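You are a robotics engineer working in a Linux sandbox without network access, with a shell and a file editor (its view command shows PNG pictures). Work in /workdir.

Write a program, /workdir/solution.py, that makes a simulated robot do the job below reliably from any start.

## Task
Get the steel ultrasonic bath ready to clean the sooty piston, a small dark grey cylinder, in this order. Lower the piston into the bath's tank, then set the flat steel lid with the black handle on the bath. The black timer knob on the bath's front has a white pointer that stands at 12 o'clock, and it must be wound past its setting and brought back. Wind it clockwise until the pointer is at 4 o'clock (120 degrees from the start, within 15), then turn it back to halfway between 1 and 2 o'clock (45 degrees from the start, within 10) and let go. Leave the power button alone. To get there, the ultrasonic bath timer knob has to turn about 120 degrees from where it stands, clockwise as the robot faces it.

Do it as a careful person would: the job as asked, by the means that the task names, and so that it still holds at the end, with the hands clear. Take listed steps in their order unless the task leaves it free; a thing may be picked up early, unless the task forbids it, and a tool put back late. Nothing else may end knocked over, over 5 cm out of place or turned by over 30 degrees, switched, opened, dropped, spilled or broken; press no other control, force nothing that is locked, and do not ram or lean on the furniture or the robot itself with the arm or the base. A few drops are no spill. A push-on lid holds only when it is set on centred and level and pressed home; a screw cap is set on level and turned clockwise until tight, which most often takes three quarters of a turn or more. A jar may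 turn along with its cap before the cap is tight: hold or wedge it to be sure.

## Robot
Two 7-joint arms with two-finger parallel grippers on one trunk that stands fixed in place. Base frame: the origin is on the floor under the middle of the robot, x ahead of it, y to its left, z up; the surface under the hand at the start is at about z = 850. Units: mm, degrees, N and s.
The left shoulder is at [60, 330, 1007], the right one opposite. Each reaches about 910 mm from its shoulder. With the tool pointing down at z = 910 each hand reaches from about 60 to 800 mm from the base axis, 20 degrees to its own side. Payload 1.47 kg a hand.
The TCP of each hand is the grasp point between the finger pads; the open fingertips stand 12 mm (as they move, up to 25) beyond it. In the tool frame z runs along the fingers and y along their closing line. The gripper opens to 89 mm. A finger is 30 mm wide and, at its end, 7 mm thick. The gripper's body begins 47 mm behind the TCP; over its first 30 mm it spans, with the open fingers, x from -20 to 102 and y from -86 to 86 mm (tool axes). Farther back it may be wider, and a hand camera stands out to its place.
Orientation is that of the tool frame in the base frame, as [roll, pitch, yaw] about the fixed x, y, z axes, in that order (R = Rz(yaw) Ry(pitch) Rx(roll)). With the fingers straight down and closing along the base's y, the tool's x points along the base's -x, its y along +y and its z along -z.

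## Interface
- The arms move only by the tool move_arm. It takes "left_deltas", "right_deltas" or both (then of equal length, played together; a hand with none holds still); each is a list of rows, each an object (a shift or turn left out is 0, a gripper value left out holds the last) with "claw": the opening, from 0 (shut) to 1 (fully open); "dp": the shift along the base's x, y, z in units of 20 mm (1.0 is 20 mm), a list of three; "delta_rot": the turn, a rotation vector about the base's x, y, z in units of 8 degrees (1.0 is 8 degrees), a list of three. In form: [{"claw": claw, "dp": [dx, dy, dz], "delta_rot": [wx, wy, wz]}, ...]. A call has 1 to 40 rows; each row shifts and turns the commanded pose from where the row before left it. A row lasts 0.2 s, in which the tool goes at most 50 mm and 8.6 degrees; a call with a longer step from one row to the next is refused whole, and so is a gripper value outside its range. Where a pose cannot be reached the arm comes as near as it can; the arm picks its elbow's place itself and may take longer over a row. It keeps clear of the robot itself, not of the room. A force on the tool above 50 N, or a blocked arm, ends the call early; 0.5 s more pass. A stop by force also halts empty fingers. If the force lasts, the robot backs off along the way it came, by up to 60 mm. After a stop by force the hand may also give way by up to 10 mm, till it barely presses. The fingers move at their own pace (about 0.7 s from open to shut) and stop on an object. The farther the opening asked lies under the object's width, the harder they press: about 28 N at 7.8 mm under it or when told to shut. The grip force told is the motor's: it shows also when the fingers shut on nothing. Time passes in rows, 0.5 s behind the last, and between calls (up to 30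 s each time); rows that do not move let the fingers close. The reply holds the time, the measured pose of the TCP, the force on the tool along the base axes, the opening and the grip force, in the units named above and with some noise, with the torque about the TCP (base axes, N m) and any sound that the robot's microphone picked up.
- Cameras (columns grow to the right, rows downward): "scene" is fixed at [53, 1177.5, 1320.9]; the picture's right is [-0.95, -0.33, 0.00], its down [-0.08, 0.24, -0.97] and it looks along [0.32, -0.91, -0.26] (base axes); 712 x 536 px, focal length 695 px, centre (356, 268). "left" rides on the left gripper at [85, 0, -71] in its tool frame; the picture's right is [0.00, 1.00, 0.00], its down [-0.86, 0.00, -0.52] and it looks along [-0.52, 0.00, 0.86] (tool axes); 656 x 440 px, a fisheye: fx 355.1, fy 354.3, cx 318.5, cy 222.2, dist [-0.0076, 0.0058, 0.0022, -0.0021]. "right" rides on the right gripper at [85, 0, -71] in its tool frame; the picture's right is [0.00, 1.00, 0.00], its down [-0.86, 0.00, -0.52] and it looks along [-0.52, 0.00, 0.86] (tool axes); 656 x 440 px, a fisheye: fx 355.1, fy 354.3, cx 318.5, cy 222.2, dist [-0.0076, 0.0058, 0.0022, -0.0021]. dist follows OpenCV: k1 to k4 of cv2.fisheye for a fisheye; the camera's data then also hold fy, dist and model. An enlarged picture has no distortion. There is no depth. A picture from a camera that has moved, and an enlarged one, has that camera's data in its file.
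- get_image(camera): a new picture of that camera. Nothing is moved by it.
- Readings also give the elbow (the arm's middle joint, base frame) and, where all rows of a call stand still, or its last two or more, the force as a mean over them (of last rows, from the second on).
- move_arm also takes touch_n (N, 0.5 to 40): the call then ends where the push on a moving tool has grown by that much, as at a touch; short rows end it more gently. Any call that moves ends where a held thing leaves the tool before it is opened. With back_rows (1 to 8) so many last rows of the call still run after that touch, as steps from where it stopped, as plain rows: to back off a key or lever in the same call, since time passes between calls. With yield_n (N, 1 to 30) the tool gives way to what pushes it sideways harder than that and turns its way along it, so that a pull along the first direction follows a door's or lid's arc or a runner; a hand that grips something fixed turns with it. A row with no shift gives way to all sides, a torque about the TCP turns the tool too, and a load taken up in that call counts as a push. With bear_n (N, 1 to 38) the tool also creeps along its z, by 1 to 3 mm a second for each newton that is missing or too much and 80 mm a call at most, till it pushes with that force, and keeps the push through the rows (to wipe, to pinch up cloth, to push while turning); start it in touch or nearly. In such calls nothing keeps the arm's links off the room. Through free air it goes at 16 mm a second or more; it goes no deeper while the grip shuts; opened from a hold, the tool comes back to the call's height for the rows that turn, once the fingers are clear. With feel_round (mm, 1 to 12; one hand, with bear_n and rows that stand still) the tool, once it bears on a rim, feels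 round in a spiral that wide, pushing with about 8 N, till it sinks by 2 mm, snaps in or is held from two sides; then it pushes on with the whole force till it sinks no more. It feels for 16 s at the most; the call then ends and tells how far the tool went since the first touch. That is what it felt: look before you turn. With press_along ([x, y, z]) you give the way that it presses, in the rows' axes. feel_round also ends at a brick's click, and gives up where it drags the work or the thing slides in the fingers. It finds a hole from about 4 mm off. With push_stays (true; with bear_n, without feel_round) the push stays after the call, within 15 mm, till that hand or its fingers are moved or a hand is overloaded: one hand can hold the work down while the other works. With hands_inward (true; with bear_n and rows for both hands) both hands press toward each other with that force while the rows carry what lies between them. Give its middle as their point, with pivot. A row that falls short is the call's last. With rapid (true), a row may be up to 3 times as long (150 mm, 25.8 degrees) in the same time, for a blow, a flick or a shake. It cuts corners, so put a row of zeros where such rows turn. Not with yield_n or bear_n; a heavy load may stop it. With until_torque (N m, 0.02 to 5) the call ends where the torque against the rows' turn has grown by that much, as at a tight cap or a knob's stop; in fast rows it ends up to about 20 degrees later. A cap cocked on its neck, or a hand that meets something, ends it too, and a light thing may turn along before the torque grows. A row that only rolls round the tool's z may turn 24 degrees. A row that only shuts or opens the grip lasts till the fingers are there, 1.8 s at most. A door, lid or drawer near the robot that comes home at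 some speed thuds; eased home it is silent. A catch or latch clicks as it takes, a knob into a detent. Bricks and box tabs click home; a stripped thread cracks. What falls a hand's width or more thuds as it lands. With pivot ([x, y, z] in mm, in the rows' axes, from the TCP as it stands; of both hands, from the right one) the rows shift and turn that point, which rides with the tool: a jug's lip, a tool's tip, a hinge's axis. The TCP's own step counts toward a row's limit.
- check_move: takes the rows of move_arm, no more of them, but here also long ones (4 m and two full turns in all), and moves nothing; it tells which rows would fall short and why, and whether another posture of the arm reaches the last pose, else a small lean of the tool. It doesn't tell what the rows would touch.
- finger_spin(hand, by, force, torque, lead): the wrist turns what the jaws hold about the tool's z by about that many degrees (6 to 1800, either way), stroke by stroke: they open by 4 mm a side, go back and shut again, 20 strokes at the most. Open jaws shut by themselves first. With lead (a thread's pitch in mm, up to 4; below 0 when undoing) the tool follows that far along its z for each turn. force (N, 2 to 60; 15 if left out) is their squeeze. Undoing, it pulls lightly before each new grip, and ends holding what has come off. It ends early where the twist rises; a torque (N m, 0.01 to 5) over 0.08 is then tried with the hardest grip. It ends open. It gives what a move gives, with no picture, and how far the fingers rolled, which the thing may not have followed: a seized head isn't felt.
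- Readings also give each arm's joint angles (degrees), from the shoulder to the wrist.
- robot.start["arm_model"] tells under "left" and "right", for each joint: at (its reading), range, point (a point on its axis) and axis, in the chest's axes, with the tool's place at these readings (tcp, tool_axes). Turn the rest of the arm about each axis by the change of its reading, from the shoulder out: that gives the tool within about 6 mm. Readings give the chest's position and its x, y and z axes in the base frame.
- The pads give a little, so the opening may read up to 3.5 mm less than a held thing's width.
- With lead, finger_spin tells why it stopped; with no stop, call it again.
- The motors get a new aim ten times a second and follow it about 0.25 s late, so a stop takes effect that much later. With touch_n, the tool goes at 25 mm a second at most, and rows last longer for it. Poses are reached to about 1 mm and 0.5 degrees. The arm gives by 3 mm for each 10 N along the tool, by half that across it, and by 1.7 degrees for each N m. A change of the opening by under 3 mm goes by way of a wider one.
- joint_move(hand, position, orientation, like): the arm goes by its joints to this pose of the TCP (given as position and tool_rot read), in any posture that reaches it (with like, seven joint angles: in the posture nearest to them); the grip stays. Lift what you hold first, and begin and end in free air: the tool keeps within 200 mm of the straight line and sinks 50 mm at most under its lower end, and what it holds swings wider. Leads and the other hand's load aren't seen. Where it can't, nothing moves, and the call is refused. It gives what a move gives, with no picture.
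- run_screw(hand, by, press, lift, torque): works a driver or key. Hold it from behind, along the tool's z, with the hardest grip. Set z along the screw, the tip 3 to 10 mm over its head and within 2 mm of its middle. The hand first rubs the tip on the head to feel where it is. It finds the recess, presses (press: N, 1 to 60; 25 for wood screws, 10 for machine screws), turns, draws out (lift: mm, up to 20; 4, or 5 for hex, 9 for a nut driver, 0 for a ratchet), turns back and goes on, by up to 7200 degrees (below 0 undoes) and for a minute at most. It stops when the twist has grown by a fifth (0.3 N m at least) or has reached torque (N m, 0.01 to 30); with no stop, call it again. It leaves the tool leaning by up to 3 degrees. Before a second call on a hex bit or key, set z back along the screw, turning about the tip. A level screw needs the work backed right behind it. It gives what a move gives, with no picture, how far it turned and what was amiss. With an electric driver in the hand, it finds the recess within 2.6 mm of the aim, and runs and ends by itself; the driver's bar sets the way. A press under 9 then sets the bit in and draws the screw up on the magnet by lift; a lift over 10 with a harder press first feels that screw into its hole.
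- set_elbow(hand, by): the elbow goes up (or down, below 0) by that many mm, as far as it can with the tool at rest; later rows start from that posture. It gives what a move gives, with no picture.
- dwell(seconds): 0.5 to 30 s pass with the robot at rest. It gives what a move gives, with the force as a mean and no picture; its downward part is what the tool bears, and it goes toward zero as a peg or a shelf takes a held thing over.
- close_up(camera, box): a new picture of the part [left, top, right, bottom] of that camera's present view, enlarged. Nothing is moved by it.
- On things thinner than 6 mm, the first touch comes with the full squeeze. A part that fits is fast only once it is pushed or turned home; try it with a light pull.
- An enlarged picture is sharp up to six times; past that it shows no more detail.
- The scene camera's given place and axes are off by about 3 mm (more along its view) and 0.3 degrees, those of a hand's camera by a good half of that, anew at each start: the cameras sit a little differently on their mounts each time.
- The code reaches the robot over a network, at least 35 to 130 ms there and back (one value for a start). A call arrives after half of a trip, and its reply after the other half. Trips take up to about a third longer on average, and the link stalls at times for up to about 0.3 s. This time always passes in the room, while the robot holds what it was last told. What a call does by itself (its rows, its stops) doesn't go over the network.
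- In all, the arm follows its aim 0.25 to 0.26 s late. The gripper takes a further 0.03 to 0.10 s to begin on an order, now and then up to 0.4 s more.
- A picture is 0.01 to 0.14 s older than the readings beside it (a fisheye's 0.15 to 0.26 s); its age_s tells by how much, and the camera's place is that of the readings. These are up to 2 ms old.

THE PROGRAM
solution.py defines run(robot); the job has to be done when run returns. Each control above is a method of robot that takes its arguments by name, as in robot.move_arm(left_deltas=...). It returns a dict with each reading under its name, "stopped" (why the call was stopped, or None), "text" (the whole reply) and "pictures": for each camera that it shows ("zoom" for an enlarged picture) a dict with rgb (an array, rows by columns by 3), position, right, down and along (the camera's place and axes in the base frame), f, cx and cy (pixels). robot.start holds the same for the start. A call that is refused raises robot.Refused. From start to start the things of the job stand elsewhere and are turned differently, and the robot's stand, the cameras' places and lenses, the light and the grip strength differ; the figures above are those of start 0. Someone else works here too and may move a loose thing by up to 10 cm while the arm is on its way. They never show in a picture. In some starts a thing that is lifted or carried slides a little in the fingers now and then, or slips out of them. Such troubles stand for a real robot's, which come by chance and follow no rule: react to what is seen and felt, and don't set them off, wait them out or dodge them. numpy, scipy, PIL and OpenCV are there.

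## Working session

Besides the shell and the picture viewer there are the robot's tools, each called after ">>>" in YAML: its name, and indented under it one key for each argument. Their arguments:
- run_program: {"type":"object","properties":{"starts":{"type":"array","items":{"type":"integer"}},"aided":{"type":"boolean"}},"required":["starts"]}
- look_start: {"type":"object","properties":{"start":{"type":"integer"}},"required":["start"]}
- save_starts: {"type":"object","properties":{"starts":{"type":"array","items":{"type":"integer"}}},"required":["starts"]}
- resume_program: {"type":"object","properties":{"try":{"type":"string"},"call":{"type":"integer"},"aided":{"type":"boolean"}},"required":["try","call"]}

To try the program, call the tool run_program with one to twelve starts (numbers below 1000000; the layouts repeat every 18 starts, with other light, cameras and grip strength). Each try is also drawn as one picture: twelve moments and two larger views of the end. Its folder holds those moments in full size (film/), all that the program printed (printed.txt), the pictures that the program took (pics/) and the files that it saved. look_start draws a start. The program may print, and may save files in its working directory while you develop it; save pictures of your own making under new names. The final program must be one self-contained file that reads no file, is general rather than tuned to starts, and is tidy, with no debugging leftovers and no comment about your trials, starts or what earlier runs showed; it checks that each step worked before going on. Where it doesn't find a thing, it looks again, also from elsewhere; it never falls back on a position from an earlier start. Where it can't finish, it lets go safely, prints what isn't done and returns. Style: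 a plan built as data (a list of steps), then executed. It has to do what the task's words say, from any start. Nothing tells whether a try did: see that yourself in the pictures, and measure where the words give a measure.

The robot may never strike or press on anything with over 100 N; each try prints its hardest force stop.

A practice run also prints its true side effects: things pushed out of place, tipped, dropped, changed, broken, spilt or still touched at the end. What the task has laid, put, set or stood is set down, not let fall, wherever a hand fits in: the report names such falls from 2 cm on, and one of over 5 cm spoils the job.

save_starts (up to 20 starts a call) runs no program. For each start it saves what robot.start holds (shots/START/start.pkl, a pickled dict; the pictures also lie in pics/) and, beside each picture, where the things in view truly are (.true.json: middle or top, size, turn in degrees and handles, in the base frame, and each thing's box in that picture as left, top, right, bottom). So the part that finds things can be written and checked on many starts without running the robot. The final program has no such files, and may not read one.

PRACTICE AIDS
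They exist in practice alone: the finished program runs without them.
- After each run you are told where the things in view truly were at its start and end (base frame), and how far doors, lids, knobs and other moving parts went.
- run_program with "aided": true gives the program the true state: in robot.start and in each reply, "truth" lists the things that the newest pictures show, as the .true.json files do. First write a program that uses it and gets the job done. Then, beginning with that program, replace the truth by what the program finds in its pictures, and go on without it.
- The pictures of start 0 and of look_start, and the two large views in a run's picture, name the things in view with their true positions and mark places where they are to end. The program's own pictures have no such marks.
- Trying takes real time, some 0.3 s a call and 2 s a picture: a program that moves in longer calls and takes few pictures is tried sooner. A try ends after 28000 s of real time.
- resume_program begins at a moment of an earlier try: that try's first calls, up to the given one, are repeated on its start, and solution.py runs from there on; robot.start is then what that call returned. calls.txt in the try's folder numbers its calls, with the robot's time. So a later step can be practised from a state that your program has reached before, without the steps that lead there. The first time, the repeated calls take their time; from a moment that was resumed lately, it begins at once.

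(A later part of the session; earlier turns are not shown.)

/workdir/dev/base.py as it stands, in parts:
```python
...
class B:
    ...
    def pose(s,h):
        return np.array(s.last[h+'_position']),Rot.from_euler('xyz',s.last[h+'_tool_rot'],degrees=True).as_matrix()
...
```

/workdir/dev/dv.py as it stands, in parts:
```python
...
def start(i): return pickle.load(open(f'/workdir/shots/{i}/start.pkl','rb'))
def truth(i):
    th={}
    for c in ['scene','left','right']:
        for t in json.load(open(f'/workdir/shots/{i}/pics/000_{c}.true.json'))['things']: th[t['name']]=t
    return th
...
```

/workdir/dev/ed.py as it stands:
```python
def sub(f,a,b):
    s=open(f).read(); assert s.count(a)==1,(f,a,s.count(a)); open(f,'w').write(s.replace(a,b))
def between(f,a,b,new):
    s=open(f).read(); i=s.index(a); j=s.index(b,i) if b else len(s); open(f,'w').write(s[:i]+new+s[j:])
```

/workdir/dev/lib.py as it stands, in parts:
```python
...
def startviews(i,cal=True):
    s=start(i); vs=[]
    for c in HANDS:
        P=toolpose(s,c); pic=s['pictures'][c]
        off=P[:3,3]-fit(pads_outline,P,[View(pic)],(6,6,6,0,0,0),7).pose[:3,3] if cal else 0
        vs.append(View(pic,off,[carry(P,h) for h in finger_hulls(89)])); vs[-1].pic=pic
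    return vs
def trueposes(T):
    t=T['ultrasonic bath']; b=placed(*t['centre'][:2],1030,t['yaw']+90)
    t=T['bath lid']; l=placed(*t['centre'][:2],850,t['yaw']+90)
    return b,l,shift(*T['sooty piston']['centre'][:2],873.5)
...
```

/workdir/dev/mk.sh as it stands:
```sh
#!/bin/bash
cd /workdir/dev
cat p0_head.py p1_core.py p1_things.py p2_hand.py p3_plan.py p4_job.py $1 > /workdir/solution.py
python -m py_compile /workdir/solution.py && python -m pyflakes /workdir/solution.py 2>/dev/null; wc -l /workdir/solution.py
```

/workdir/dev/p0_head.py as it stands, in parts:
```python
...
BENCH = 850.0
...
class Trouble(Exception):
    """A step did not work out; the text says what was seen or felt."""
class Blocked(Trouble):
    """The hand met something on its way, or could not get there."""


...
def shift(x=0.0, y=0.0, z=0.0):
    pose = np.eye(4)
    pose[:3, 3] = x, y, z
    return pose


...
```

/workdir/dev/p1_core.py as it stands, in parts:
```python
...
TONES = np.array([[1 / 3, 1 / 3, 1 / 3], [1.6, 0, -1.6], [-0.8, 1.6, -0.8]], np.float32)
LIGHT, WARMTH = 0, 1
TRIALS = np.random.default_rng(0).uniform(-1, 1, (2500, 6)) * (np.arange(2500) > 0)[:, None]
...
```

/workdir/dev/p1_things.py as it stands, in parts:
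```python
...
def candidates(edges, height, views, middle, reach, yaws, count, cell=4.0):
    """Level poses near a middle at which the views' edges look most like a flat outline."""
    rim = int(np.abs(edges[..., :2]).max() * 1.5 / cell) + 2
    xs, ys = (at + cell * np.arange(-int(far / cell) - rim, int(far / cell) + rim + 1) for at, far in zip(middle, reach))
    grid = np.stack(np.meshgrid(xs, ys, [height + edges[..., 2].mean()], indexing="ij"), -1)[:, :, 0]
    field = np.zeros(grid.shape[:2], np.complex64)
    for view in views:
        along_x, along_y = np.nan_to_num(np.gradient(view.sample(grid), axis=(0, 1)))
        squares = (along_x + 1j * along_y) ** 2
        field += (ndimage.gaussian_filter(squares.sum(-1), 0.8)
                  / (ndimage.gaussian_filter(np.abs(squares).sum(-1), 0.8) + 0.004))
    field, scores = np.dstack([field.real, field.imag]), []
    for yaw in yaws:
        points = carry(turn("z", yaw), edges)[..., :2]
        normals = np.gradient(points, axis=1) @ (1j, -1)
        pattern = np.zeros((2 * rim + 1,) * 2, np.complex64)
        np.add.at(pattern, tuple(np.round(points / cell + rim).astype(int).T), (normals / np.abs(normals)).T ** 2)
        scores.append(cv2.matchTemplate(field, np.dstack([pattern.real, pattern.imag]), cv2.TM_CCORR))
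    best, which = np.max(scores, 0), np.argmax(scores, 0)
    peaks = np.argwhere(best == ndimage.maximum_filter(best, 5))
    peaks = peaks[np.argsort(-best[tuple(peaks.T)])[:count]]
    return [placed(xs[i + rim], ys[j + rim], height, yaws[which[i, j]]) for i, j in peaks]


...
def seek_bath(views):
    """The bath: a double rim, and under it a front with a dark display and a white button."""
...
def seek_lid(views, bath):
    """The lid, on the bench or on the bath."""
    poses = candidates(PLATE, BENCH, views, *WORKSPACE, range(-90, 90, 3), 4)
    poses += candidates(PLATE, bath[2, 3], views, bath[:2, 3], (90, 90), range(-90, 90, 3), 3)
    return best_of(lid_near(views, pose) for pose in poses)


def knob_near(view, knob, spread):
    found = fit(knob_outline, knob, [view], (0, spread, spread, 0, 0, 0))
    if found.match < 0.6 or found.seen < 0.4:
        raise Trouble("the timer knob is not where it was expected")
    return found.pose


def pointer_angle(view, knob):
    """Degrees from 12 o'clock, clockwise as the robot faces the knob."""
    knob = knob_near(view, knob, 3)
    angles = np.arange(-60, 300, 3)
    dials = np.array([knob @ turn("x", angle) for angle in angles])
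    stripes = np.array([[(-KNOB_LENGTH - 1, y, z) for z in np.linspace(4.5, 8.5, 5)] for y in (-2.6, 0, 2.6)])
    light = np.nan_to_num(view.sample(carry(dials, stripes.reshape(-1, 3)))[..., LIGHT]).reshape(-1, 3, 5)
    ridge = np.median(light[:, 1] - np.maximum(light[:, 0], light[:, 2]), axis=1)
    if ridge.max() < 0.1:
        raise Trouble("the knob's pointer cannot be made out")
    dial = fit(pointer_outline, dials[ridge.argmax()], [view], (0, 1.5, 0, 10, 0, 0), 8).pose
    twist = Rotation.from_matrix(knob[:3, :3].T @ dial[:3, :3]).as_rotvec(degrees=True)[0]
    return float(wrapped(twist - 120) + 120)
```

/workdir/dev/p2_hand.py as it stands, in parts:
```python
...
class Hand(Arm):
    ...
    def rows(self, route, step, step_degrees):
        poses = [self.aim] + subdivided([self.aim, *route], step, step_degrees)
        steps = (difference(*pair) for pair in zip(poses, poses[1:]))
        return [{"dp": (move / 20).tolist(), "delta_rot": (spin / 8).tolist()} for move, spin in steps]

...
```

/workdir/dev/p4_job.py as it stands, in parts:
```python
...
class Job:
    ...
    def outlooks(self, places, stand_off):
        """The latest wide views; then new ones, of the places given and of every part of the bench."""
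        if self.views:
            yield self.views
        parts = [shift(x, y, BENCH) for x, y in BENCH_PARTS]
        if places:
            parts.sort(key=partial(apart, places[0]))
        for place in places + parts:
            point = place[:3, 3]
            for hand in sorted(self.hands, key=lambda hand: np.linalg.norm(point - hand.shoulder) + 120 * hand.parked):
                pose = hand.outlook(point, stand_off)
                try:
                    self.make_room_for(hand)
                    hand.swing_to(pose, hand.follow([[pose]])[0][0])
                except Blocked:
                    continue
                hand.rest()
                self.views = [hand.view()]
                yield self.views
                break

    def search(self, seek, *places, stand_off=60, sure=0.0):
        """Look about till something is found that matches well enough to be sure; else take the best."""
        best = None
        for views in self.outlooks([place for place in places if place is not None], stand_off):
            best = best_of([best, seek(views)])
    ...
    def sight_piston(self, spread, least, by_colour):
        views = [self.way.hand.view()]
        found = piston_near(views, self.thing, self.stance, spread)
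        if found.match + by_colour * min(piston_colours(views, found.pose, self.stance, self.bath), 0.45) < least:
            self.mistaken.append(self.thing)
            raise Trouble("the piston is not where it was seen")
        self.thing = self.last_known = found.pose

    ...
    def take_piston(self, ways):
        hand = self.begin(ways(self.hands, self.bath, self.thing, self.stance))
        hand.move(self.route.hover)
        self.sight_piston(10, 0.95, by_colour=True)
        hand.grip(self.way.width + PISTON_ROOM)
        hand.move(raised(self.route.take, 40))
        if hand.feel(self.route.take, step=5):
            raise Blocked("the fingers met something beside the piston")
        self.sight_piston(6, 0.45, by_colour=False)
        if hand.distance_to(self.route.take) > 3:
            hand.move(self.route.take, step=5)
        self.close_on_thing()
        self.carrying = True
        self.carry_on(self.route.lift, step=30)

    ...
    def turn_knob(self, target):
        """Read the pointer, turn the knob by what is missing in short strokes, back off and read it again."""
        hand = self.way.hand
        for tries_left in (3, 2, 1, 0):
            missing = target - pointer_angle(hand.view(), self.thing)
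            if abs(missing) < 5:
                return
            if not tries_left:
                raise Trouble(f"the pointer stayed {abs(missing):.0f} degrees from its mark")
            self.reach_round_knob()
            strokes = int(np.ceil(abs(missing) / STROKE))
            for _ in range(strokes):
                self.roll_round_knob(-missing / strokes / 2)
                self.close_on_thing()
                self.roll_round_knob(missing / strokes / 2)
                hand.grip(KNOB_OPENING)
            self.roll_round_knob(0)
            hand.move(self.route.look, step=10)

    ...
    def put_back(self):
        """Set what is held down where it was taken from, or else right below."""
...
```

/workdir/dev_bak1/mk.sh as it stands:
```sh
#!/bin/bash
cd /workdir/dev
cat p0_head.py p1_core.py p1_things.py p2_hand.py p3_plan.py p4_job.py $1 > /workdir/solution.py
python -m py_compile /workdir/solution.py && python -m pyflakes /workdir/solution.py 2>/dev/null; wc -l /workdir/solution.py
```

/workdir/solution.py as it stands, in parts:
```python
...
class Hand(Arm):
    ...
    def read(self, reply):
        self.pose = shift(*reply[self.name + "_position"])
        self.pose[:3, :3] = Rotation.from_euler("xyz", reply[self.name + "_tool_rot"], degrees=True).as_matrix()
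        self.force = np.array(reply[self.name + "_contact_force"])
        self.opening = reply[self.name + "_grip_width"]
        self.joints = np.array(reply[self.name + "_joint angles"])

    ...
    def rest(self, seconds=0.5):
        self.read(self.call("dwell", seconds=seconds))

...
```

>>> run_program:
  starts: [3]
  aided: true

```text
start 3: the program ran to its end; ended at 117 s after 70 calls; force stops 0; side effects: none; picture: runs/014_start3/film.png
truly, at the start (base frame, mm): sooty piston middle [529.0, -73.0, 873.0], turned 54.0 degrees; bath lid middle [560.0, 333.0, 866.0], turned 19.0 degrees; ultrasonic bath middle [750.0, 60.0, 940.0], turned -90.0 degrees; ultrasonic bath timer knob middle [653.0, 26.0, 882.0], turned to 0.0 degrees (shut 0.0, open 270.0); brass jet block middle [450.0, -280.0, 858.0], turned -90.0 degrees; new spark plug middle [610.0, -130.0, 894.0], turned -90.0 degrees; degreaser bottle trigger middle [740.0, -91.0, 1030.0], turned to -0.0 degrees (shut 0.0, open 20.0); new air filter middle [600.0, -300.0, 877.0], turned -86.0 degrees
truly, at the end (base frame, mm): sooty piston middle [777.0, 60.0, 933.0], turned 124.0 degrees; bath top [750.0, 60.0, 910.0], turned -90.0 degrees; bath lid middle [560.0, 333.0, 866.0], turned 19.0 degrees; ultrasonic bath middle [750.0, 60.0, 940.0], turned -90.0 degrees; ultrasonic bath timer knob middle [653.0, 26.0, 882.0], turned to 0.0 degrees (shut 0.0, open 270.0); degreaser bottle trigger middle [740.0, -91.0, 1030.0], turned to -0.0 degrees (shut 0.0, open 20.0); ultrasonic bath power button middle [659.0, -35.0, 876.0], slid to -0.0 (shut 0.0, open 2.0); new spark plug middle [610.0, -130.0, 894.0], turned -90.0 degrees; degreaser bottle middle [750.0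, -120.0, 962.0], turned -70.0 degrees; spark plug stand middle [610.0, -130.0, 861.0], turned -90.0 degrees; spindle nut middle [748.0, 216.0, 859.0], turned 170.0 degrees; sponge middle [450.0, -600.0, 866.0]; wheel spindle middle [744.0, 310.0, 859.0], turned -88.0 degrees; spare sprocket middle [450.0, -750.0, 852.0], turned -90.0 degrees; bottom third small-parts cabinet drawer middle [995.0, 51.0, 1299.0], slid to 0.0 (shut 0.0, open 125.0); bottom second small-parts cabinet drawer middle [995.0, 148.0, 1299.0], slid to 0.0 (shut 0.0, open 125.0)
truly, parts that move: ultrasonic bath timer knob turns from 0 (shut) to 270 (open) degrees: 0 at the start, 0 to 0 on the way, 0 at the end; degreaser bottle trigger turns from 0 (shut) to 20 (open) degrees: -0 at the start, -0 to -0 on the way, -0 at the end; ultrasonic bath power button slides from 0 (shut) to 2 (open) mm: -0 at the start, -0 to -0 on the way, -0 at the end; kitchen scale tare button slides from 0 (shut) to 2 (open) mm: -0 at the start, -0 to -0 on the way, -0 at the end; bottom third small-parts cabinet drawer slides from 0 (shut) to 125 (open) mm: 0 at the start, 0 to 0 on the way, 0 at the end; bottom second small-parts cabinet drawer slides from 0 (shut) to 125 (open) mm: 0 at the start, 0 to 0 on the way, 0 at the end; bottom right small-parts cabinet drawer slides from 0 (shut) to 125 (open) mm: 0 at the start, 0 to 0 on the way, 0 at the end; vice jaw slides from 0 (shut) to 80 (open) mm: 0 at the start, 0 to 0 on the way, 0 at the end
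Done: the piston is in the tank, the lid is on and the timer is set.
t 117.2 None
```

```bash
cd /workdir/dev; ./mk.sh dev_tail.py; rm -rf ../dev_bak2; cp -r /workdir/dev /workdir/dev_bak2
```

```text
1374 /workdir/solution.py
```

>>> run_program:
  starts: [2,5,7,9,11,12,13,14]
  aided: true

```text
start 2: the program ran to its end; ended at 228 s after 122 calls; force stops 0; side effects: none; picture: runs/015_start2/film.png
truly, at the start (base frame, mm): sooty piston middle [260.0, -27.0, 873.0], turned 154.0 degrees; bath top [650.0, 160.0, 910.0], turned -90.0 degrees; bath lid middle [315.0, 439.0, 866.0], turned 51.0 degrees; ultrasonic bath middle [650.0, 160.0, 940.0], turned -90.0 degrees; ultrasonic bath timer knob middle [553.0, 126.0, 882.0], turned to 0.0 degrees (shut 0.0, open 270.0); degreaser bottle trigger middle [640.0, 9.0, 1030.0], turned to -0.0 degrees (shut 0.0, open 20.0); brass jet block middle [350.0, -180.0, 858.0], turned -90.0 degrees; new spark plug middle [510.0, -30.0, 894.0], turned -90.0 degrees; new air filter middle [500.0, -200.0, 877.0], turned -86.0 degrees; spark plug stand middle [510.0, -30.0, 861.0], turned -90.0 degrees
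truly, at the end (base frame, mm): bath lid middle [648.0, 156.0, 1046.0], turned 90.0 degrees; ultrasonic bath middle [649.0, 160.0, 940.0], turned -90.0 degrees; ultrasonic bath timer knob middle [553.0, 126.0, 882.0], turned to 44.9 degrees (shut 0.0, open 270.0); degreaser bottle trigger middle [640.0, 9.0, 1030.0], turned to -0.0 degrees (shut 0.0, open 20.0); ultrasonic bath power button middle [559.0, 65.0, 876.0], slid to -0.0 (shut 0.0, open 2.0); new spark plug middle [510.0, -30.0, 894.0], turned -90.0 degrees; spark plug stand middle [510.0, -30.0, 861.0], turned -90.0 degrees; degreaser bottle middle [650.0, -20.0, 962.0], turned -70.0 degrees; spare sprocket middle [350.0, -650.0, 852.0], turned -90.0 degrees; sponge middle [350.0, -500.0, 866.0]; brass jet block middle [350.0, -180.0, 858.0], turned -90.0 degrees; new air filter middle [500.0, -200.0, 877.0], turned -86.0 degrees
truly, parts that move: ultrasonic bath timer knob turns from 0 (shut) to 270 (open) degrees: 0 at the start, 0 to 122 on the way, 44.9 at the end; degreaser bottle trigger turns from 0 (shut) to 20 (open) degrees: -0 at the start, -0 to -0 on the way, -0 at the end; ultrasonic bath power button slides from 0 (shut) to 2 (open) mm: -0 at the start, -0 to -0 on the way, -0 at the end; bottom third small-parts cabinet drawer slides from 0 (shut) to 125 (open) mm: 0 at the start, 0 to 0 on the way, 0 at the end; bottom second small-parts cabinet drawer slides from 0 (shut) to 125 (open) mm: 0 at the start, 0 to 0 on the way, 0 at the end; bottom right small-parts cabinet drawer slides from 0 (shut) to 125 (open) mm: 0 at the start, 0 to 0 on the way, 0 at the end; kitchen scale tare button slides from 0 (shut) to 2 (open) mm: -0 at the start, -0 to -0 on the way, -0 at the end; vice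 jaw slides from 0 (shut) to 80 (open) mm: 0 at the start, 0 to 0 on the way, 0 at the end
Could not pick up the piston: it slipped out of the left hand.
Done: the piston is in the tank, the lid is on and the timer is set.
t 227.8 [-2, 122, 121, 51, 44]

start 5: the program ran to its end; ended at 234 s after 125 calls; force stops 0; side effects: none; picture: runs/015_start5/film.png
truly, at the start (base frame, mm): sooty piston middle [463.0, -141.0, 873.0], turned -74.0 degrees; bath lid middle [429.0, 639.0, 866.0], turned -94.0 degrees; ultrasonic bath middle [700.0, 310.0, 940.0], turned -90.0 degrees; ultrasonic bath timer knob middle [603.0, 276.0, 882.0], turned to 0.0 degrees (shut 0.0, open 270.0); brass jet block middle [400.0, -30.0, 858.0], turned -90.0 degrees; new air filter middle [550.0, -50.0, 877.0], turned -86.0 degrees; new spark plug middle [560.0, 120.0, 894.0], turned -90.0 degrees; degreaser bottle trigger middle [690.0, 159.0, 1030.0], turned to -0.0 degrees (shut 0.0, open 20.0)
truly, at the end (base frame, mm): bath lid middle [700.0, 309.0, 1046.0], turned -90.0 degrees; ultrasonic bath middle [699.0, 310.0, 940.0], turned -90.0 degrees; ultrasonic bath timer knob middle [603.0, 276.0, 882.0], turned to 44.9 degrees (shut 0.0, open 270.0); degreaser bottle trigger middle [690.0, 159.0, 1030.0], turned to -0.0 degrees (shut 0.0, open 20.0); ultrasonic bath power button middle [609.0, 215.0, 876.0], slid to -0.0 (shut 0.0, open 2.0); new spark plug middle [560.0, 120.0, 894.0], turned -90.0 degrees; spark plug stand middle [560.0, 120.0, 861.0], turned -90.0 degrees; degreaser bottle middle [700.0, 130.0, 962.0], turned -70.0 degrees; old spark plug middle [423.0, -864.0, 969.0], turned -84.0 degrees; spare sprocket middle [400.0,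 -500.0, 852.0], turned -90.0 degrees; spindle nut middle [698.0, 466.0, 859.0], turned 170.0 degrees; brass jet block middle [400.0, -30.0, 858.0], turned -90.0 degrees; new air filter middle [550.0, -50.0, 877.0], turned -86.0 degrees; rusty footrest bar middle [382.0, -873.0, 859.0], turned -90.0 degrees
truly, parts that move: ultrasonic bath timer knob turns from 0 (shut) to 270 (open) degrees: 0 at the start, 0 to 120.8 on the way, 44.9 at the end; degreaser bottle trigger turns from 0 (shut) to 20 (open) degrees: -0 at the start, -0 to -0 on the way, -0 at the end; kitchen scale tare button slides from 0 (shut) to 2 (open) mm: -0 at the start, -0 to -0 on the way, -0 at the end; ultrasonic bath power button slides from 0 (shut) to 2 (open) mm: -0 at the start, -0 to -0 on the way, -0 at the end; vice screw bar turns from 0 (shut) to 200 (open) degrees: 0 at the start, 0 to 0 on the way, 0 at the end; vice jaw slides from 0 (shut) to 80 (open) mm: 0 at the start, 0 to 0 on the way, 0 at the end; bottom third small-parts cabinet drawer slides from 0 (shut) to 125 (open) mm: 0 at the start, 0 to 0 on the way, 0 at the end; bottom second small-parts cabinet drawer slides from 0 (shut) to 125 (open) mm: 0 at the start, 0 to 0 on the way, 0 at the end
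Could not pick up the piston: it slipped out of the left hand.
Done: the piston is in the tank, the lid is on and the timer is set.
t 233.7 [-2, 119, 121, 52, 44]

start 7: the program ran to its end; ended at 200 s after 100 calls; force stops 0; side effects: none; picture: runs/015_start7/film.png
truly, at the start (base frame, mm): sooty piston middle [369.0, -203.0, 873.0], turned 88.0 degrees; bath lid middle [375.0, 594.0, 866.0], turned -155.0 degrees; ultrasonic bath middle [700.0, 210.0, 940.0], turned -90.0 degrees; ultrasonic bath timer knob middle [603.0, 176.0, 882.0], turned to 0.0 degrees (shut 0.0, open 270.0); brass jet block middle [400.0, -130.0, 858.0], turned -90.0 degrees; new spark plug middle [560.0, 20.0, 894.0], turned -90.0 degrees; new air filter middle [550.0, -150.0, 877.0], turned -86.0 degrees; degreaser bottle trigger middle [690.0, 59.0, 1030.0], turned to -0.0 degrees (shut 0.0, open 20.0); spark plug stand middle [560.0, 20.0, 861.0], turned -90.0 degrees
truly, at the end (base frame, mm): bath lid middle [701.0, 209.0, 1046.0], turned -90.0 degrees; ultrasonic bath middle [699.0, 209.0, 940.0], turned -90.0 degrees; ultrasonic bath timer knob middle [603.0, 176.0, 882.0], turned to 43.8 degrees (shut 0.0, open 270.0); degreaser bottle trigger middle [690.0, 59.0, 1030.0], turned to -0.0 degrees (shut 0.0, open 20.0); ultrasonic bath power button middle [609.0, 115.0, 876.0], slid to -0.0 (shut 0.0, open 2.0); new spark plug middle [560.0, 20.0, 894.0], turned -90.0 degrees; spark plug stand middle [560.0, 20.0, 861.0], turned -90.0 degrees; degreaser bottle middle [700.0, 30.0, 962.0], turned -70.0 degrees; spare sprocket middle [400.0, -600.0, 852.0], turned -90.0 degrees; sponge middle [400.0, -450.0, 866.0]; new air filter middle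 [550.0, -150.0, 877.0], turned -86.0 degrees; brass jet block middle [400.0, -130.0, 858.0], turned -90.0 degrees
truly, parts that move: ultrasonic bath timer knob turns from 0 (shut) to 270 (open) degrees: 0 at the start, 0 to 119.7 on the way, 43.8 at the end; degreaser bottle trigger turns from 0 (shut) to 20 (open) degrees: -0 at the start, -0 to -0 on the way, -0 at the end; ultrasonic bath power button slides from 0 (shut) to 2 (open) mm: -0 at the start, -0 to -0 on the way, -0 at the end; bottom third small-parts cabinet drawer slides from 0 (shut) to 125 (open) mm: 0 at the start, 0 to 0 on the way, 0 at the end; bottom second small-parts cabinet drawer slides from 0 (shut) to 125 (open) mm: 0 at the start, 0 to 0 on the way, 0 at the end; bottom right small-parts cabinet drawer slides from 0 (shut) to 125 (open) mm: 0 at the start, 0 to 0 on the way, 0 at the end; kitchen scale tare button slides from 0 (shut) to 2 (open) mm: -0 at the start, -0 to -0 on the way, -0 at the end; vice jaw slides from 0 (shut) to 80 (open) mm: 0 at the start, 0 to 0 on the way, 0 at the end
Done: the piston is in the tank, the lid is on and the timer is set.
t 200.1 [0, 118, 118, 54, 45]

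start 9: the program ran to its end; ended at 178 s after 91 calls; force stops 0; side effects: none; picture: runs/015_start9/film.png
truly, at the start (base frame, mm): sooty piston middle [296.0, -49.0, 873.0], turned -128.0 degrees; bath lid middle [437.0, 308.0, 866.0], turned 138.0 degrees; ultrasonic bath middle [700.0, 210.0, 940.0], turned -90.0 degrees; ultrasonic bath timer knob middle [603.0, 176.0, 882.0], turned to 0.0 degrees (shut 0.0, open 270.0); brass jet block middle [400.0, -130.0, 858.0], turned -90.0 degrees
truly, at the end (base frame, mm): bath lid middle [700.0, 209.0, 1046.0], turned 89.0 degrees; ultrasonic bath middle [699.0, 209.0, 940.0], turned -90.0 degrees; ultrasonic bath timer knob middle [603.0, 176.0, 882.0], turned to 39.8 degrees (shut 0.0, open 270.0); degreaser bottle trigger middle [690.0, 59.0, 1030.0], turned to -0.0 degrees (shut 0.0, open 20.0); ultrasonic bath power button middle [609.0, 115.0, 876.0], slid to -0.0 (shut 0.0, open 2.0); new spark plug middle [560.0, 20.0, 894.0], turned -90.0 degrees; spark plug stand middle [560.0, 20.0, 861.0], turned -90.0 degrees; degreaser bottle middle [700.0, 30.0, 962.0], turned -70.0 degrees; spare sprocket middle [400.0, -600.0, 852.0], turned -90.0 degrees; spindle nut middle [698.0, 366.0, 859.0], turned 170.0 degrees; sponge middle [400.0, -450.0, 866.0]; brass jet block middle [400.0, -130.0, 858.0], turned -90.0 degrees; new air filter middle [550.0, -150.0, 877.0], turned -86.0 degrees
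truly, parts that move: ultrasonic bath timer knob turns from 0 (shut) to 270 (open) degrees: 0 at the start, 0 to 120.3 on the way, 39.8 at the end; degreaser bottle trigger turns from 0 (shut) to 20 (open) degrees: -0 at the start, -0 to -0 on the way, -0 at the end; ultrasonic bath power button slides from 0 (shut) to 2 (open) mm: -0 at the start, -0 to -0 on the way, -0 at the end; bottom third small-parts cabinet drawer slides from 0 (shut) to 125 (open) mm: 0 at the start, 0 to 0 on the way, 0 at the end; bottom second small-parts cabinet drawer slides from 0 (shut) to 125 (open) mm: 0 at the start, 0 to 0 on the way, 0 at the end; bottom right small-parts cabinet drawer slides from 0 (shut) to 125 (open) mm: 0 at the start, 0 to 0 on the way, 0 at the end; kitchen scale tare button slides from 0 (shut) to 2 (open) mm: -0 at the start, -0 to -0 on the way, -0 at the end; bottom left small-parts cabinet drawer slides from 0 (shut) to 125 (open) mm: 0 at the start, 0 to 0 on the way, 0 at the end
Done: the piston is in the tank, the lid is on and the timer is set.
t 178.4 [-1, 121, 122, 42]

start 11: the program ran to its end; ended at 192 s after 100 calls; force stops 0; side effects: none; picture: runs/015_start11/film.png
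truly, at the start (base frame, mm): sooty piston middle [260.0, -69.0, 873.0], turned -81.0 degrees; bath lid middle [375.0, 405.0, 866.0], turned 108.0 degrees; ultrasonic bath middle [650.0, 160.0, 940.0], turned -90.0 degrees; ultrasonic bath timer knob middle [553.0, 126.0, 882.0], turned to 0.0 degrees (shut 0.0, open 270.0); degreaser bottle trigger middle [640.0, 9.0, 1030.0], turned to -0.0 degrees (shut 0.0, open 20.0); new spark plug middle [510.0, -30.0, 894.0], turned -90.0 degrees; degreaser bottle middle [650.0, -20.0, 962.0], turned -70.0 degrees; spark plug stand middle [510.0, -30.0, 861.0], turned -90.0 degrees; new air filter middle [500.0, -200.0, 877.0], turned -86.0 degrees; measuring jug middle [650.0, -220.0, 922.0], turned -70.0 degrees; brass jet block middle [350.0, -180.0, 858.0], turned -90.0 degrees
truly, at the end (base frame, mm): bath lid middle [651.0, 159.0, 1046.0], turned 90.0 degrees; ultrasonic bath middle [649.0, 160.0, 940.0], turned -90.0 degrees; ultrasonic bath timer knob middle [553.0, 126.0, 882.0], turned to 46.1 degrees (shut 0.0, open 270.0); degreaser bottle trigger middle [640.0, 9.0, 1030.0], turned to -0.0 degrees (shut 0.0, open 20.0); ultrasonic bath power button middle [559.0, 65.0, 876.0], slid to -0.0 (shut 0.0, open 2.0); new spark plug middle [510.0, -30.0, 894.0], turned -90.0 degrees; spark plug stand middle [510.0, -30.0, 861.0], turned -90.0 degrees; degreaser bottle middle [650.0, -20.0, 962.0], turned -70.0 degrees; spare sprocket middle [350.0, -650.0, 852.0], turned -90.0 degrees; sponge middle [350.0, -500.0, 866.0]; spindle nut middle [648.0, 316.0, 859.0], turned 170.0 degrees; brass jet block middle [350.0, -180.0, 858.0], turned -90.0 degrees; new air filter middle [500.0, -200.0, 877.0], turned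 -86.0 degrees
truly, parts that move: ultrasonic bath timer knob turns from 0 (shut) to 270 (open) degrees: 0 at the start, 0 to 119.3 on the way, 46.1 at the end; degreaser bottle trigger turns from 0 (shut) to 20 (open) degrees: -0 at the start, -0 to -0 on the way, -0 at the end; ultrasonic bath power button slides from 0 (shut) to 2 (open) mm: -0 at the start, -0 to -0 on the way, -0 at the end; bottom third small-parts cabinet drawer slides from 0 (shut) to 125 (open) mm: 0 at the start, 0 to 0 on the way, 0 at the end; bottom second small-parts cabinet drawer slides from 0 (shut) to 125 (open) mm: 0 at the start, 0 to 0 on the way, 0 at the end; bottom right small-parts cabinet drawer slides from 0 (shut) to 125 (open) mm: 0 at the start, 0 to 0 on the way, 0 at the end; kitchen scale tare button slides from 0 (shut) to 2 (open) mm: -0 at the start, -0 to -0 on the way, -0 at the end; vice jaw slides from 0 (shut) to 80 (open) mm: 0 at the start, 0 to 0 on the way, 0 at the end
Done: the piston is in the tank, the lid is on and the timer is set.
t 191.8 [0, 119, 118, 53, 44]

start 12: the program ran to its end; ended at 195 s after 102 calls; force stops 0; side effects: none; picture: runs/015_start12/film.png
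truly, at the start (base frame, mm): sooty piston middle [445.0, -272.0, 873.0], turned 136.0 degrees; bath lid middle [436.0, 71.0, 866.0], turned -57.0 degrees; ultrasonic bath middle [699.0, -90.0, 940.0], turned -90.0 degrees; ultrasonic bath timer knob middle [603.0, -124.0, 882.0], turned to 0.0 degrees (shut 0.0, open 270.0); degreaser bottle trigger middle [689.0, -241.0, 1030.0], turned to -0.0 degrees (shut 0.0, open 20.0); new spark plug middle [560.0, -280.0, 894.0], turned -90.0 degrees; brass jet block middle [400.0, -430.0, 858.0], turned -90.0 degrees; spark plug stand middle [560.0, -280.0, 861.0], turned -90.0 degrees; ultrasonic bath power button middle [609.0, -185.0, 876.0], slid to -0.0 (shut 0.0, open 2.0)
truly, at the end (base frame, mm): bath lid middle [697.0, -94.0, 1046.0], turned -89.0 degrees; ultrasonic bath middle [699.0, -91.0, 940.0], turned -90.0 degrees; ultrasonic bath timer knob middle [603.0, -124.0, 882.0], turned to 45.0 degrees (shut 0.0, open 270.0); degreaser bottle trigger middle [689.0, -241.0, 1030.0], turned to -0.0 degrees (shut 0.0, open 20.0); ultrasonic bath power button middle [609.0, -185.0, 876.0], slid to -0.0 (shut 0.0, open 2.0); new spark plug middle [560.0, -280.0, 894.0], turned -90.0 degrees; spark plug stand middle [560.0, -280.0, 861.0], turned -90.0 degrees; degreaser bottle middle [700.0, -270.0, 962.0], turned -70.0 degrees; sponge middle [400.0, -750.0, 866.0]; brass jet block middle [400.0, -430.0, 858.0], turned -90.0 degrees; new air filter middle [550.0, -450.0, 877.0], turned -86.0 degrees
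truly, parts that move: ultrasonic bath timer knob turns from 0 (shut) to 270 (open) degrees: 0 at the start, 0 to 120.9 on the way, 45 at the end; degreaser bottle trigger turns from 0 (shut) to 20 (open) degrees: -0 at the start, -0 to -0 on the way, -0 at the end; ultrasonic bath power button slides from 0 (shut) to 2 (open) mm: -0 at the start, -0 to -0 on the way, -0 at the end; vice jaw slides from 0 (shut) to 80 (open) mm: 0 at the start, 0 to 0 on the way, 0 at the end; vice screw bar turns from 0 (shut) to 200 (open) degrees: 0 at the start, 0 to 0 on the way, 0 at the end; kitchen scale tare button slides from 0 (shut) to 2 (open) mm: -0 at the start, -0 to -0 on the way, -0 at the end; bottom third small-parts cabinet drawer slides from 0 (shut) to 125 (open) mm: 0 at the start, 0 to 0 on the way, 0 at the end; bottom second small-parts cabinet drawer slides from 0 (shut) to 125 (open) mm: 0 at the start, 0 to 0 on the way, 0 at the end
Done: the piston is in the tank, the lid is on and the timer is set.
t 195.3 [-2, 121, 121, 50, 45]

start 13: the program ran to its end; ended at 191 s after 100 calls; force stops 0; side effects: none; picture: runs/015_start13/film.png
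truly, at the start (base frame, mm): sooty piston middle [247.0, -105.0, 873.0], turned -79.0 degrees; bath lid middle [410.0, 317.0, 866.0], turned -90.0 degrees; ultrasonic bath middle [650.0, 160.0, 940.0], turned -90.0 degrees; ultrasonic bath timer knob middle [553.0, 126.0, 882.0], turned to 0.0 degrees (shut 0.0, open 270.0); degreaser bottle trigger middle [640.0, 9.0, 1030.0], turned to -0.0 degrees (shut 0.0, open 20.0); new spark plug middle [510.0, -30.0, 894.0], turned -90.0 degrees; brass jet block middle [350.0, -180.0, 858.0], turned -90.0 degrees; spark plug stand middle [510.0, -30.0, 861.0], turned -90.0 degrees; new air filter middle [500.0, -200.0, 877.0], turned -86.0 degrees; degreaser bottle middle [650.0, -20.0, 962.0], turned -70.0 degrees
truly, at the end (base frame, mm): bath lid middle [649.0, 157.0, 1046.0], turned -91.0 degrees; ultrasonic bath middle [649.0, 160.0, 940.0], turned -90.0 degrees; ultrasonic bath timer knob middle [553.0, 126.0, 882.0], turned to 42.0 degrees (shut 0.0, open 270.0); degreaser bottle trigger middle [640.0, 9.0, 1030.0], turned to -0.0 degrees (shut 0.0, open 20.0); ultrasonic bath power button middle [559.0, 65.0, 876.0], slid to -0.0 (shut 0.0, open 2.0); new spark plug middle [510.0, -30.0, 894.0], turned -90.0 degrees; spark plug stand middle [510.0, -30.0, 861.0], turned -90.0 degrees; degreaser bottle middle [650.0, -20.0, 962.0], turned -70.0 degrees; spare sprocket middle [350.0, -650.0, 852.0], turned -90.0 degrees; sponge middle [350.0, -500.0, 866.0]; spindle nut middle [648.0, 316.0, 859.0], turned 170.0 degrees; brass jet block middle [350.0, -180.0, 858.0], turned -90.0 degrees; new air filter middle [500.0, -200.0, 877.0], turned -86.0 degrees
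truly, parts that move: ultrasonic bath timer knob turns from 0 (shut) to 270 (open) degrees: 0 at the start, 0 to 121.1 on the way, 42 at the end; degreaser bottle trigger turns from 0 (shut) to 20 (open) degrees: -0 at the start, -0 to -0 on the way, -0 at the end; ultrasonic bath power button slides from 0 (shut) to 2 (open) mm: -0 at the start, -0 to -0 on the way, -0 at the end; bottom third small-parts cabinet drawer slides from 0 (shut) to 125 (open) mm: 0 at the start, 0 to 0 on the way, 0 at the end; bottom second small-parts cabinet drawer slides from 0 (shut) to 125 (open) mm: 0 at the start, 0 to 0 on the way, 0 at the end; bottom right small-parts cabinet drawer slides from 0 (shut) to 125 (open) mm: 0 at the start, 0 to 0 on the way, 0 at the end; kitchen scale tare button slides from 0 (shut) to 2 (open) mm: -0 at the start, -0 to -0 on the way, -0 at the end; bench grinder switch turns from -7 (shut) to 7 (open) degrees: -7 at the start, -7 to -7 on the way, -7 at the end
Done: the piston is in the tank, the lid is on and the timer is set.
t 191.2 [-1, 123, 123, 54, 42]

start 14: the program ran to its end; ended at 186 s after 95 calls; force stops 0; side effects: none; picture: runs/015_start14/film.png
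truly, at the start (base frame, mm): sooty piston middle [474.0, -181.0, 873.0], turned -155.0 degrees; bath lid middle [473.0, 191.0, 866.0], turned 174.0 degrees; ultrasonic bath middle [649.0, -90.0, 940.0], turned -90.0 degrees; ultrasonic bath timer knob middle [553.0, -124.0, 882.0], turned to 0.0 degrees (shut 0.0, open 270.0); degreaser bottle trigger middle [639.0, -241.0, 1030.0], turned to -0.0 degrees (shut 0.0, open 20.0); new spark plug middle [510.0, -280.0, 894.0], turned -90.0 degrees
truly, at the end (base frame, mm): bath lid middle [651.0, -89.0, 1046.0], turned 90.0 degrees; ultrasonic bath middle [649.0, -91.0, 940.0], turned -90.0 degrees; ultrasonic bath timer knob middle [553.0, -124.0, 882.0], turned to 43.2 degrees (shut 0.0, open 270.0); degreaser bottle trigger middle [639.0, -241.0, 1030.0], turned to -0.0 degrees (shut 0.0, open 20.0); ultrasonic bath power button middle [559.0, -185.0, 876.0], slid to -0.0 (shut 0.0, open 2.0); new spark plug middle [510.0, -280.0, 894.0], turned -90.0 degrees; spark plug stand middle [510.0, -280.0, 861.0], turned -90.0 degrees; degreaser bottle middle [650.0, -270.0, 962.0], turned -70.0 degrees; sponge middle [350.0, -750.0, 866.0]; brass jet block middle [350.0, -430.0, 858.0], turned -90.0 degrees; new air filter middle [500.0, -450.0, 877.0], turned -86.0 degrees; spare sprocket middle [350.0, -900.0, 852.0], turned -90.0 degrees; open grease tin middle [510.0, -590.0, 868.0], turned -90.0 degrees
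truly, parts that move: ultrasonic bath timer knob turns from 0 (shut) to 270 (open) degrees: 0 at the start, 0 to 118 on the way, 43.2 at the end; degreaser bottle trigger turns from 0 (shut) to 20 (open) degrees: -0 at the start, -0 to -0 on the way, -0 at the end; ultrasonic bath power button slides from 0 (shut) to 2 (open) mm: -0 at the start, -0 to -0 on the way, -0 at the end; bottom right small-parts cabinet drawer slides from 0 (shut) to 125 (open) mm: 0 at the start, 0 to 0 on the way, 0 at the end; kitchen scale tare button slides from 0 (shut) to 2 (open) mm: -0 at the start, -0 to -0 on the way, -0 at the end; bottom third small-parts cabinet drawer slides from 0 (shut) to 125 (open) mm: 0 at the start, 0 to 0 on the way, 0 at the end; vice jaw slides from 0 (shut) to 80 (open) mm: 0 at the start, 0 to 0 on the way, 0 at the end; vice screw bar turns from 0 (shut) to 200 (open) degrees: 0 at the start, 0 to 0 on the way, 0 at the end
Done: the piston is in the tank, the lid is on and the timer is set.
t 185.7 [1, 118, 119, 45]
```

```bash
cd /workdir/runs; python - <<'E'
import glob,re,collections
S=collections.defaultdict(list)
for f in sorted(glob.glob('01[245]_start*/log.txt')):
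    step=''; cur=None; n=0; rows=[]
    for l in open(f):
        if l.startswith('#'): step=l[2:].strip(); n=0; cur=None
        if l.startswith('  view'): n+=1; cur=None
        m=re.search(r'fit (.*?) \[.* m (\S+) s (\S+)',l)
        if m and step:
            key=(step[:22],m[1],n if 'pick' in step else 0)
            if cur is None or cur[0]!=key: cur=[key,float(m[2]),float(m[3])]; rows.append(cur)
            elif float(m[2])>cur[1] and float(m[3])>.55: cur[1:]=float(m[2]),float(m[3])
        m=re.search(r"seek \(.*'(\w+)', (?:np.float\d+\()?([\d.]+)",l)
        if m: rows.append([(step[:22],'seek '+m[1],0),float(m[2]),1])
    for k,a,b in rows: S[k].append((a,b))
for k,v in S.items():
    a=sorted(x[0] for x in v); print(k,len(v),'match',a[:4],a[-1],'seen min',min(x[1] for x in v))
E
grep -h "pointer" 015_start*/log.txt | awk '{d=$2-$3; printf "%.1f ", d}'; echo; grep -h "way " 015_start*/log.txt | sort | uniq -c | sort -rn | cut -c1-80
```

```text
('pick up the piston', 'lying', 1) 2 match [0.58, 0.76] 0.76 seen min 1.0
('pick up the piston', 'lying', 2) 2 match [0.71, 0.72] 0.72 seen min 1.0
('lower the piston into ', 'bath', 0) 10 match [0.94, 0.95, 0.96, 0.96] 1.0 seen min 0.69
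('look into the tank', 'bath', 0) 10 match [0.94, 0.94, 0.95, 0.96] 0.99 seen min 0.73
('see the piston in the ', 'lying', 0) 1 match [0.86] 0.86 seen min 1.0
('pick up the lid', 'lid', 1) 11 match [0.87, 0.88, 0.9, 0.9] 1.0 seen min 0.85
('pick up the lid', 'lid', 2) 10 match [0.83, 0.83, 0.87, 0.88] 0.99 seen min 0.5
('see the lid square on ', 'lid', 0) 10 match [0.79, 0.84, 0.84, 0.86] 1.0 seen min 0.3
('set the lid on the bat', 'in hand', 0) 9 match [0.8, 0.82, 0.84, 0.87] 0.98 seen min 0.31
('face the timer knob', 'knob', 0) 9 match [0.9, 0.93, 0.98, 0.98] 1.0 seen min 1.0
("wind the knob to 4 o'c", 'knob', 0) 18 match [0.87, 0.91, 0.92, 0.93] 1.0 seen min 1.0
("wind the knob to 4 o'c", 'pointer', 0) 18 match [0.8, 0.82, 0.86, 0.88] 0.98 seen min 1.0
('turn the knob back to ', 'knob', 0) 24 match [0.88, 0.92, 0.92, 0.94] 1.0 seen min 1.0
('turn the knob back to ', 'pointer', 0) 24 match [0.86, 0.88, 0.88, 0.89] 0.99 seen min 1.0
('find the piston', 'seek standing', 0) 10 match [1.27, 1.29, 1.35, 1.37] 1.58 seen min 1
('to the wall', 'seek standing', 0) 1 match [1.37] 1.37 seen min 1
('get the piston clear o', 'standing', 0) 2 match [0.73, 0.89] 0.89 seen min 1.0
('get the piston clear o', 'seek standing', 0) 1 match [1.64] 1.64 seen min 1
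('pick up the piston', 'standing', 1) 10 match [0.8, 0.81, 0.82, 0.84] 0.93 seen min 1.0
('pick up the piston', 'standing', 2) 10 match [0.75, 0.76, 0.77, 0.78] 0.93 seen min 1.0
('see the piston in the ', 'seek standing', 0) 8 match [0.98, 0.99, 1.0, 1.02] 1.1 seen min 1
('find the piston', 'seek lying', 0) 1 match [1.38] 1.38 seen min 1
('see the piston in the ', 'seek lying', 0) 1 match [0.89] 0.89 seen min 1
0.0 -0.2 0.0 -0.3 0.0 -0.9 0.0 -0.8 0.0 -2.5 0.0 -1.9 0.0 0.4 0.0 0.5 0.0 -0.4 0.0 -0.5 0.0 -1.5 0.0 1.6 0.0 1.5 0.0 2.1 0.0 0.4 0.0 0.7 0.0 -0.4 0.0 1.3 0.0 1.9 0.0 -2.4 0.0 0.1 0.0 -0.8 0.0 -0.3 0.0 -0.6 0.0 -1.8 0.0 -1.3 0.0 0.6 0.0 -0.1 0.0 -0.9 0.0 -0.1 0.0 -1.2 0.0 -1.6 0.0 -0.2 0.0 0.9 0.0 -1.1 0.0 0.7 0.0 1.4 0.0 2.2 
      8     way left ('knob', 45) clear 12.0 cost 0.00
      7     way left ('piston', 40.0, 0) clear 13.6 cost 0.13
      1     way right ('piston', 40.0, 0) clear 13.6 cost 0.13
      1     way right ('lid', 0, 90) clear 82.1 cost 0.23
      1     way right ('lid', 0, -90) clear 122.8 cost 0.18
      1     way left ('piston', 47.0, 1) clear 9.9 cost 0.18
      1     way left ('piston', 40.0, 0) clear 10.3 cost 0.17
      1     way left ('lid', 0, 90) clear 293.4 cost 0.21
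      1     way left ('lid', 0, 90) clear 227.0 cost 0.14
      1     way left ('lid', 0, -90) clear 97.9 cost 0.19
      1     way left ('lid', 0, -90) clear 87.7 cost 0.00
      1     way left ('lid', 0, -90) clear 223.1 cost 0.04
      1     way left ('lid', 0, -90) clear 140.2 cost 0.02
```

```bash
cd /workdir/dev; cat > e9.py <<'E'
from ed import *
sub('p0_head.py','''    """The hand met something on its way, or could not get there."""''','''    """The hand met something, could not get there or cannot see from there; another way may do better."""''')
f='p1_things.py'
sub(f,'raise Trouble("the timer knob is not where it was expected")','raise Blocked("the timer knob is not to be seen where it was expected")')
sub(f,'''raise Trouble("the knob's pointer cannot be made out")''','''raise Blocked("the knob's pointer cannot be made out")''')
f='p4_job.py'
sub(f,'self.sight_piston(10, 0.95, by_colour=True)','self.sight_piston(10, 0.88, by_colour=True)')
sub(f,'if abs(missing) < 5:','if abs(missing) < (4 if tries_left else 7):')
sub(f,'''        hand.rest()
        if self.carrying and hand.opening < 3:
            self.last_known = shift(*hand.pose[:2, 3], BENCH)
        elif self.carrying:
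            try:
                self.put_back()
            except Trouble as further:
                print(f"While putting it back: {further}.")
''','''        try:
            hand.rest()
            if self.carrying and hand.opening < 3:
                self.last_known = shift(*hand.pose[:2, 3], BENCH)
            elif self.carrying:
                self.put_back()
        except Trouble as further:
            print(f"While putting it back: {further}.")
''')
E
python e9.py; ./mk.sh; awk 'length>120{print FILENAME": "FNR": "length}' /workdir/solution.py; grep -n "#" /workdir/solution.py | grep -v -- "-----" | cut -c1-150; python - <<'E'
import ast,re
src=open('/workdir/solution.py').read(); t=ast.parse(src)
names=[n.name for n in ast.walk(t) if isinstance(n,(ast.FunctionDef,ast.ClassDef))]
for n in t.body:
    if isinstance(n,ast.Assign):
        for x in ast.walk(n.targets[0]):
            if isinstance(x,ast.Name): names.append(x.id)
print('unused:',[n for n in names if len(re.findall(r'\b'+n+r'\b',src))<2])
print('triple blank lines:',[m.start() for m in re.finditer('\n\n\n\n',src)])
E
```

```text
1302 /workdir/solution.py
/workdir/solution.py: 504: 121
16:# The bath's frame: origin in the middle of the rim, x from the front to the back, z up.
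26:# The lid's frame: origin in the middle of its underside, y along the handle.
31:# The piston's frame: origin in its middle, z up; when it lies on its side, y is along its axis.
473:# How the piston may rest. Its light (a range) and its tint are its tones relative to the brown bench's.
773:# A way to handle a thing. Its route is a function of the bath's pose and the thing's, so that
774:# it can be laid anew after each closer look.
unused: ['run', 'WARMTH']
triple blank lines: [10333]
```

```bash
cd /workdir/dev; python - <<'E'
from ed import *
sub('p1_core.py','LIGHT, WARMTH = 0, 1','LIGHT = 0')
sub('p1_things.py','''    xs, ys = (at + cell * np.arange(-int(far / cell) - rim, int(far / cell) + rim + 1) for at, far in zip(middle, reach))
''','''    xs, ys = (at + cell * np.arange(-half, half + 1) for at, half in zip(middle, np.array(reach) // cell + rim))
''')
s=open('p0_head.py').read(); open('p0_head.py','w').write(s.rstrip('\n')+'\n')
E
./mk.sh; python - <<'E'
import re
src=open('/workdir/solution.py').read(); print([m.start() for m in re.finditer('\n\n\n\n',src)], max(map(len,src.split('\n'))))
E
cat > t27.py <<'E'
import os; os.environ['PARTS']='p0_head p1_core p1_things p2_hand p3_plan p4_job'
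from lib import *
for i in (0,8,16):
    b,l,p=trueposes(truth(i)); vs=startviews(i); fb=seek_bath(vs); fl=seek_lid(vs,b); print(i,fb and (fb.pose-b)[:3,3],fl and (fl.pose-l)[:3,3])
E
python t27.py; cp /workdir/solution.py /workdir/dev_bak2/solution_v1.py; python -c "print([ (n,n%18) for n in (1016,2031,3060,4111,5006,6015,7001,8020,9008,10003)])"
```

```text
1301 /workdir/solution.py
[] 119
0 [-1.07 -3.17  0.  ] [2.26 0.12 0.  ]
8 [-0.51 -0.79  0.  ] [-1.4  -1.77  0.  ]
16 [ 1.28 -1.71  0.  ] [0.88 0.26 0.  ]
[(1016, 8), (2031, 15), (3060, 0), (4111, 7), (5006, 2), (6015, 3), (7001, 17), (8020, 10), (9008, 8), (10003, 13)]
```

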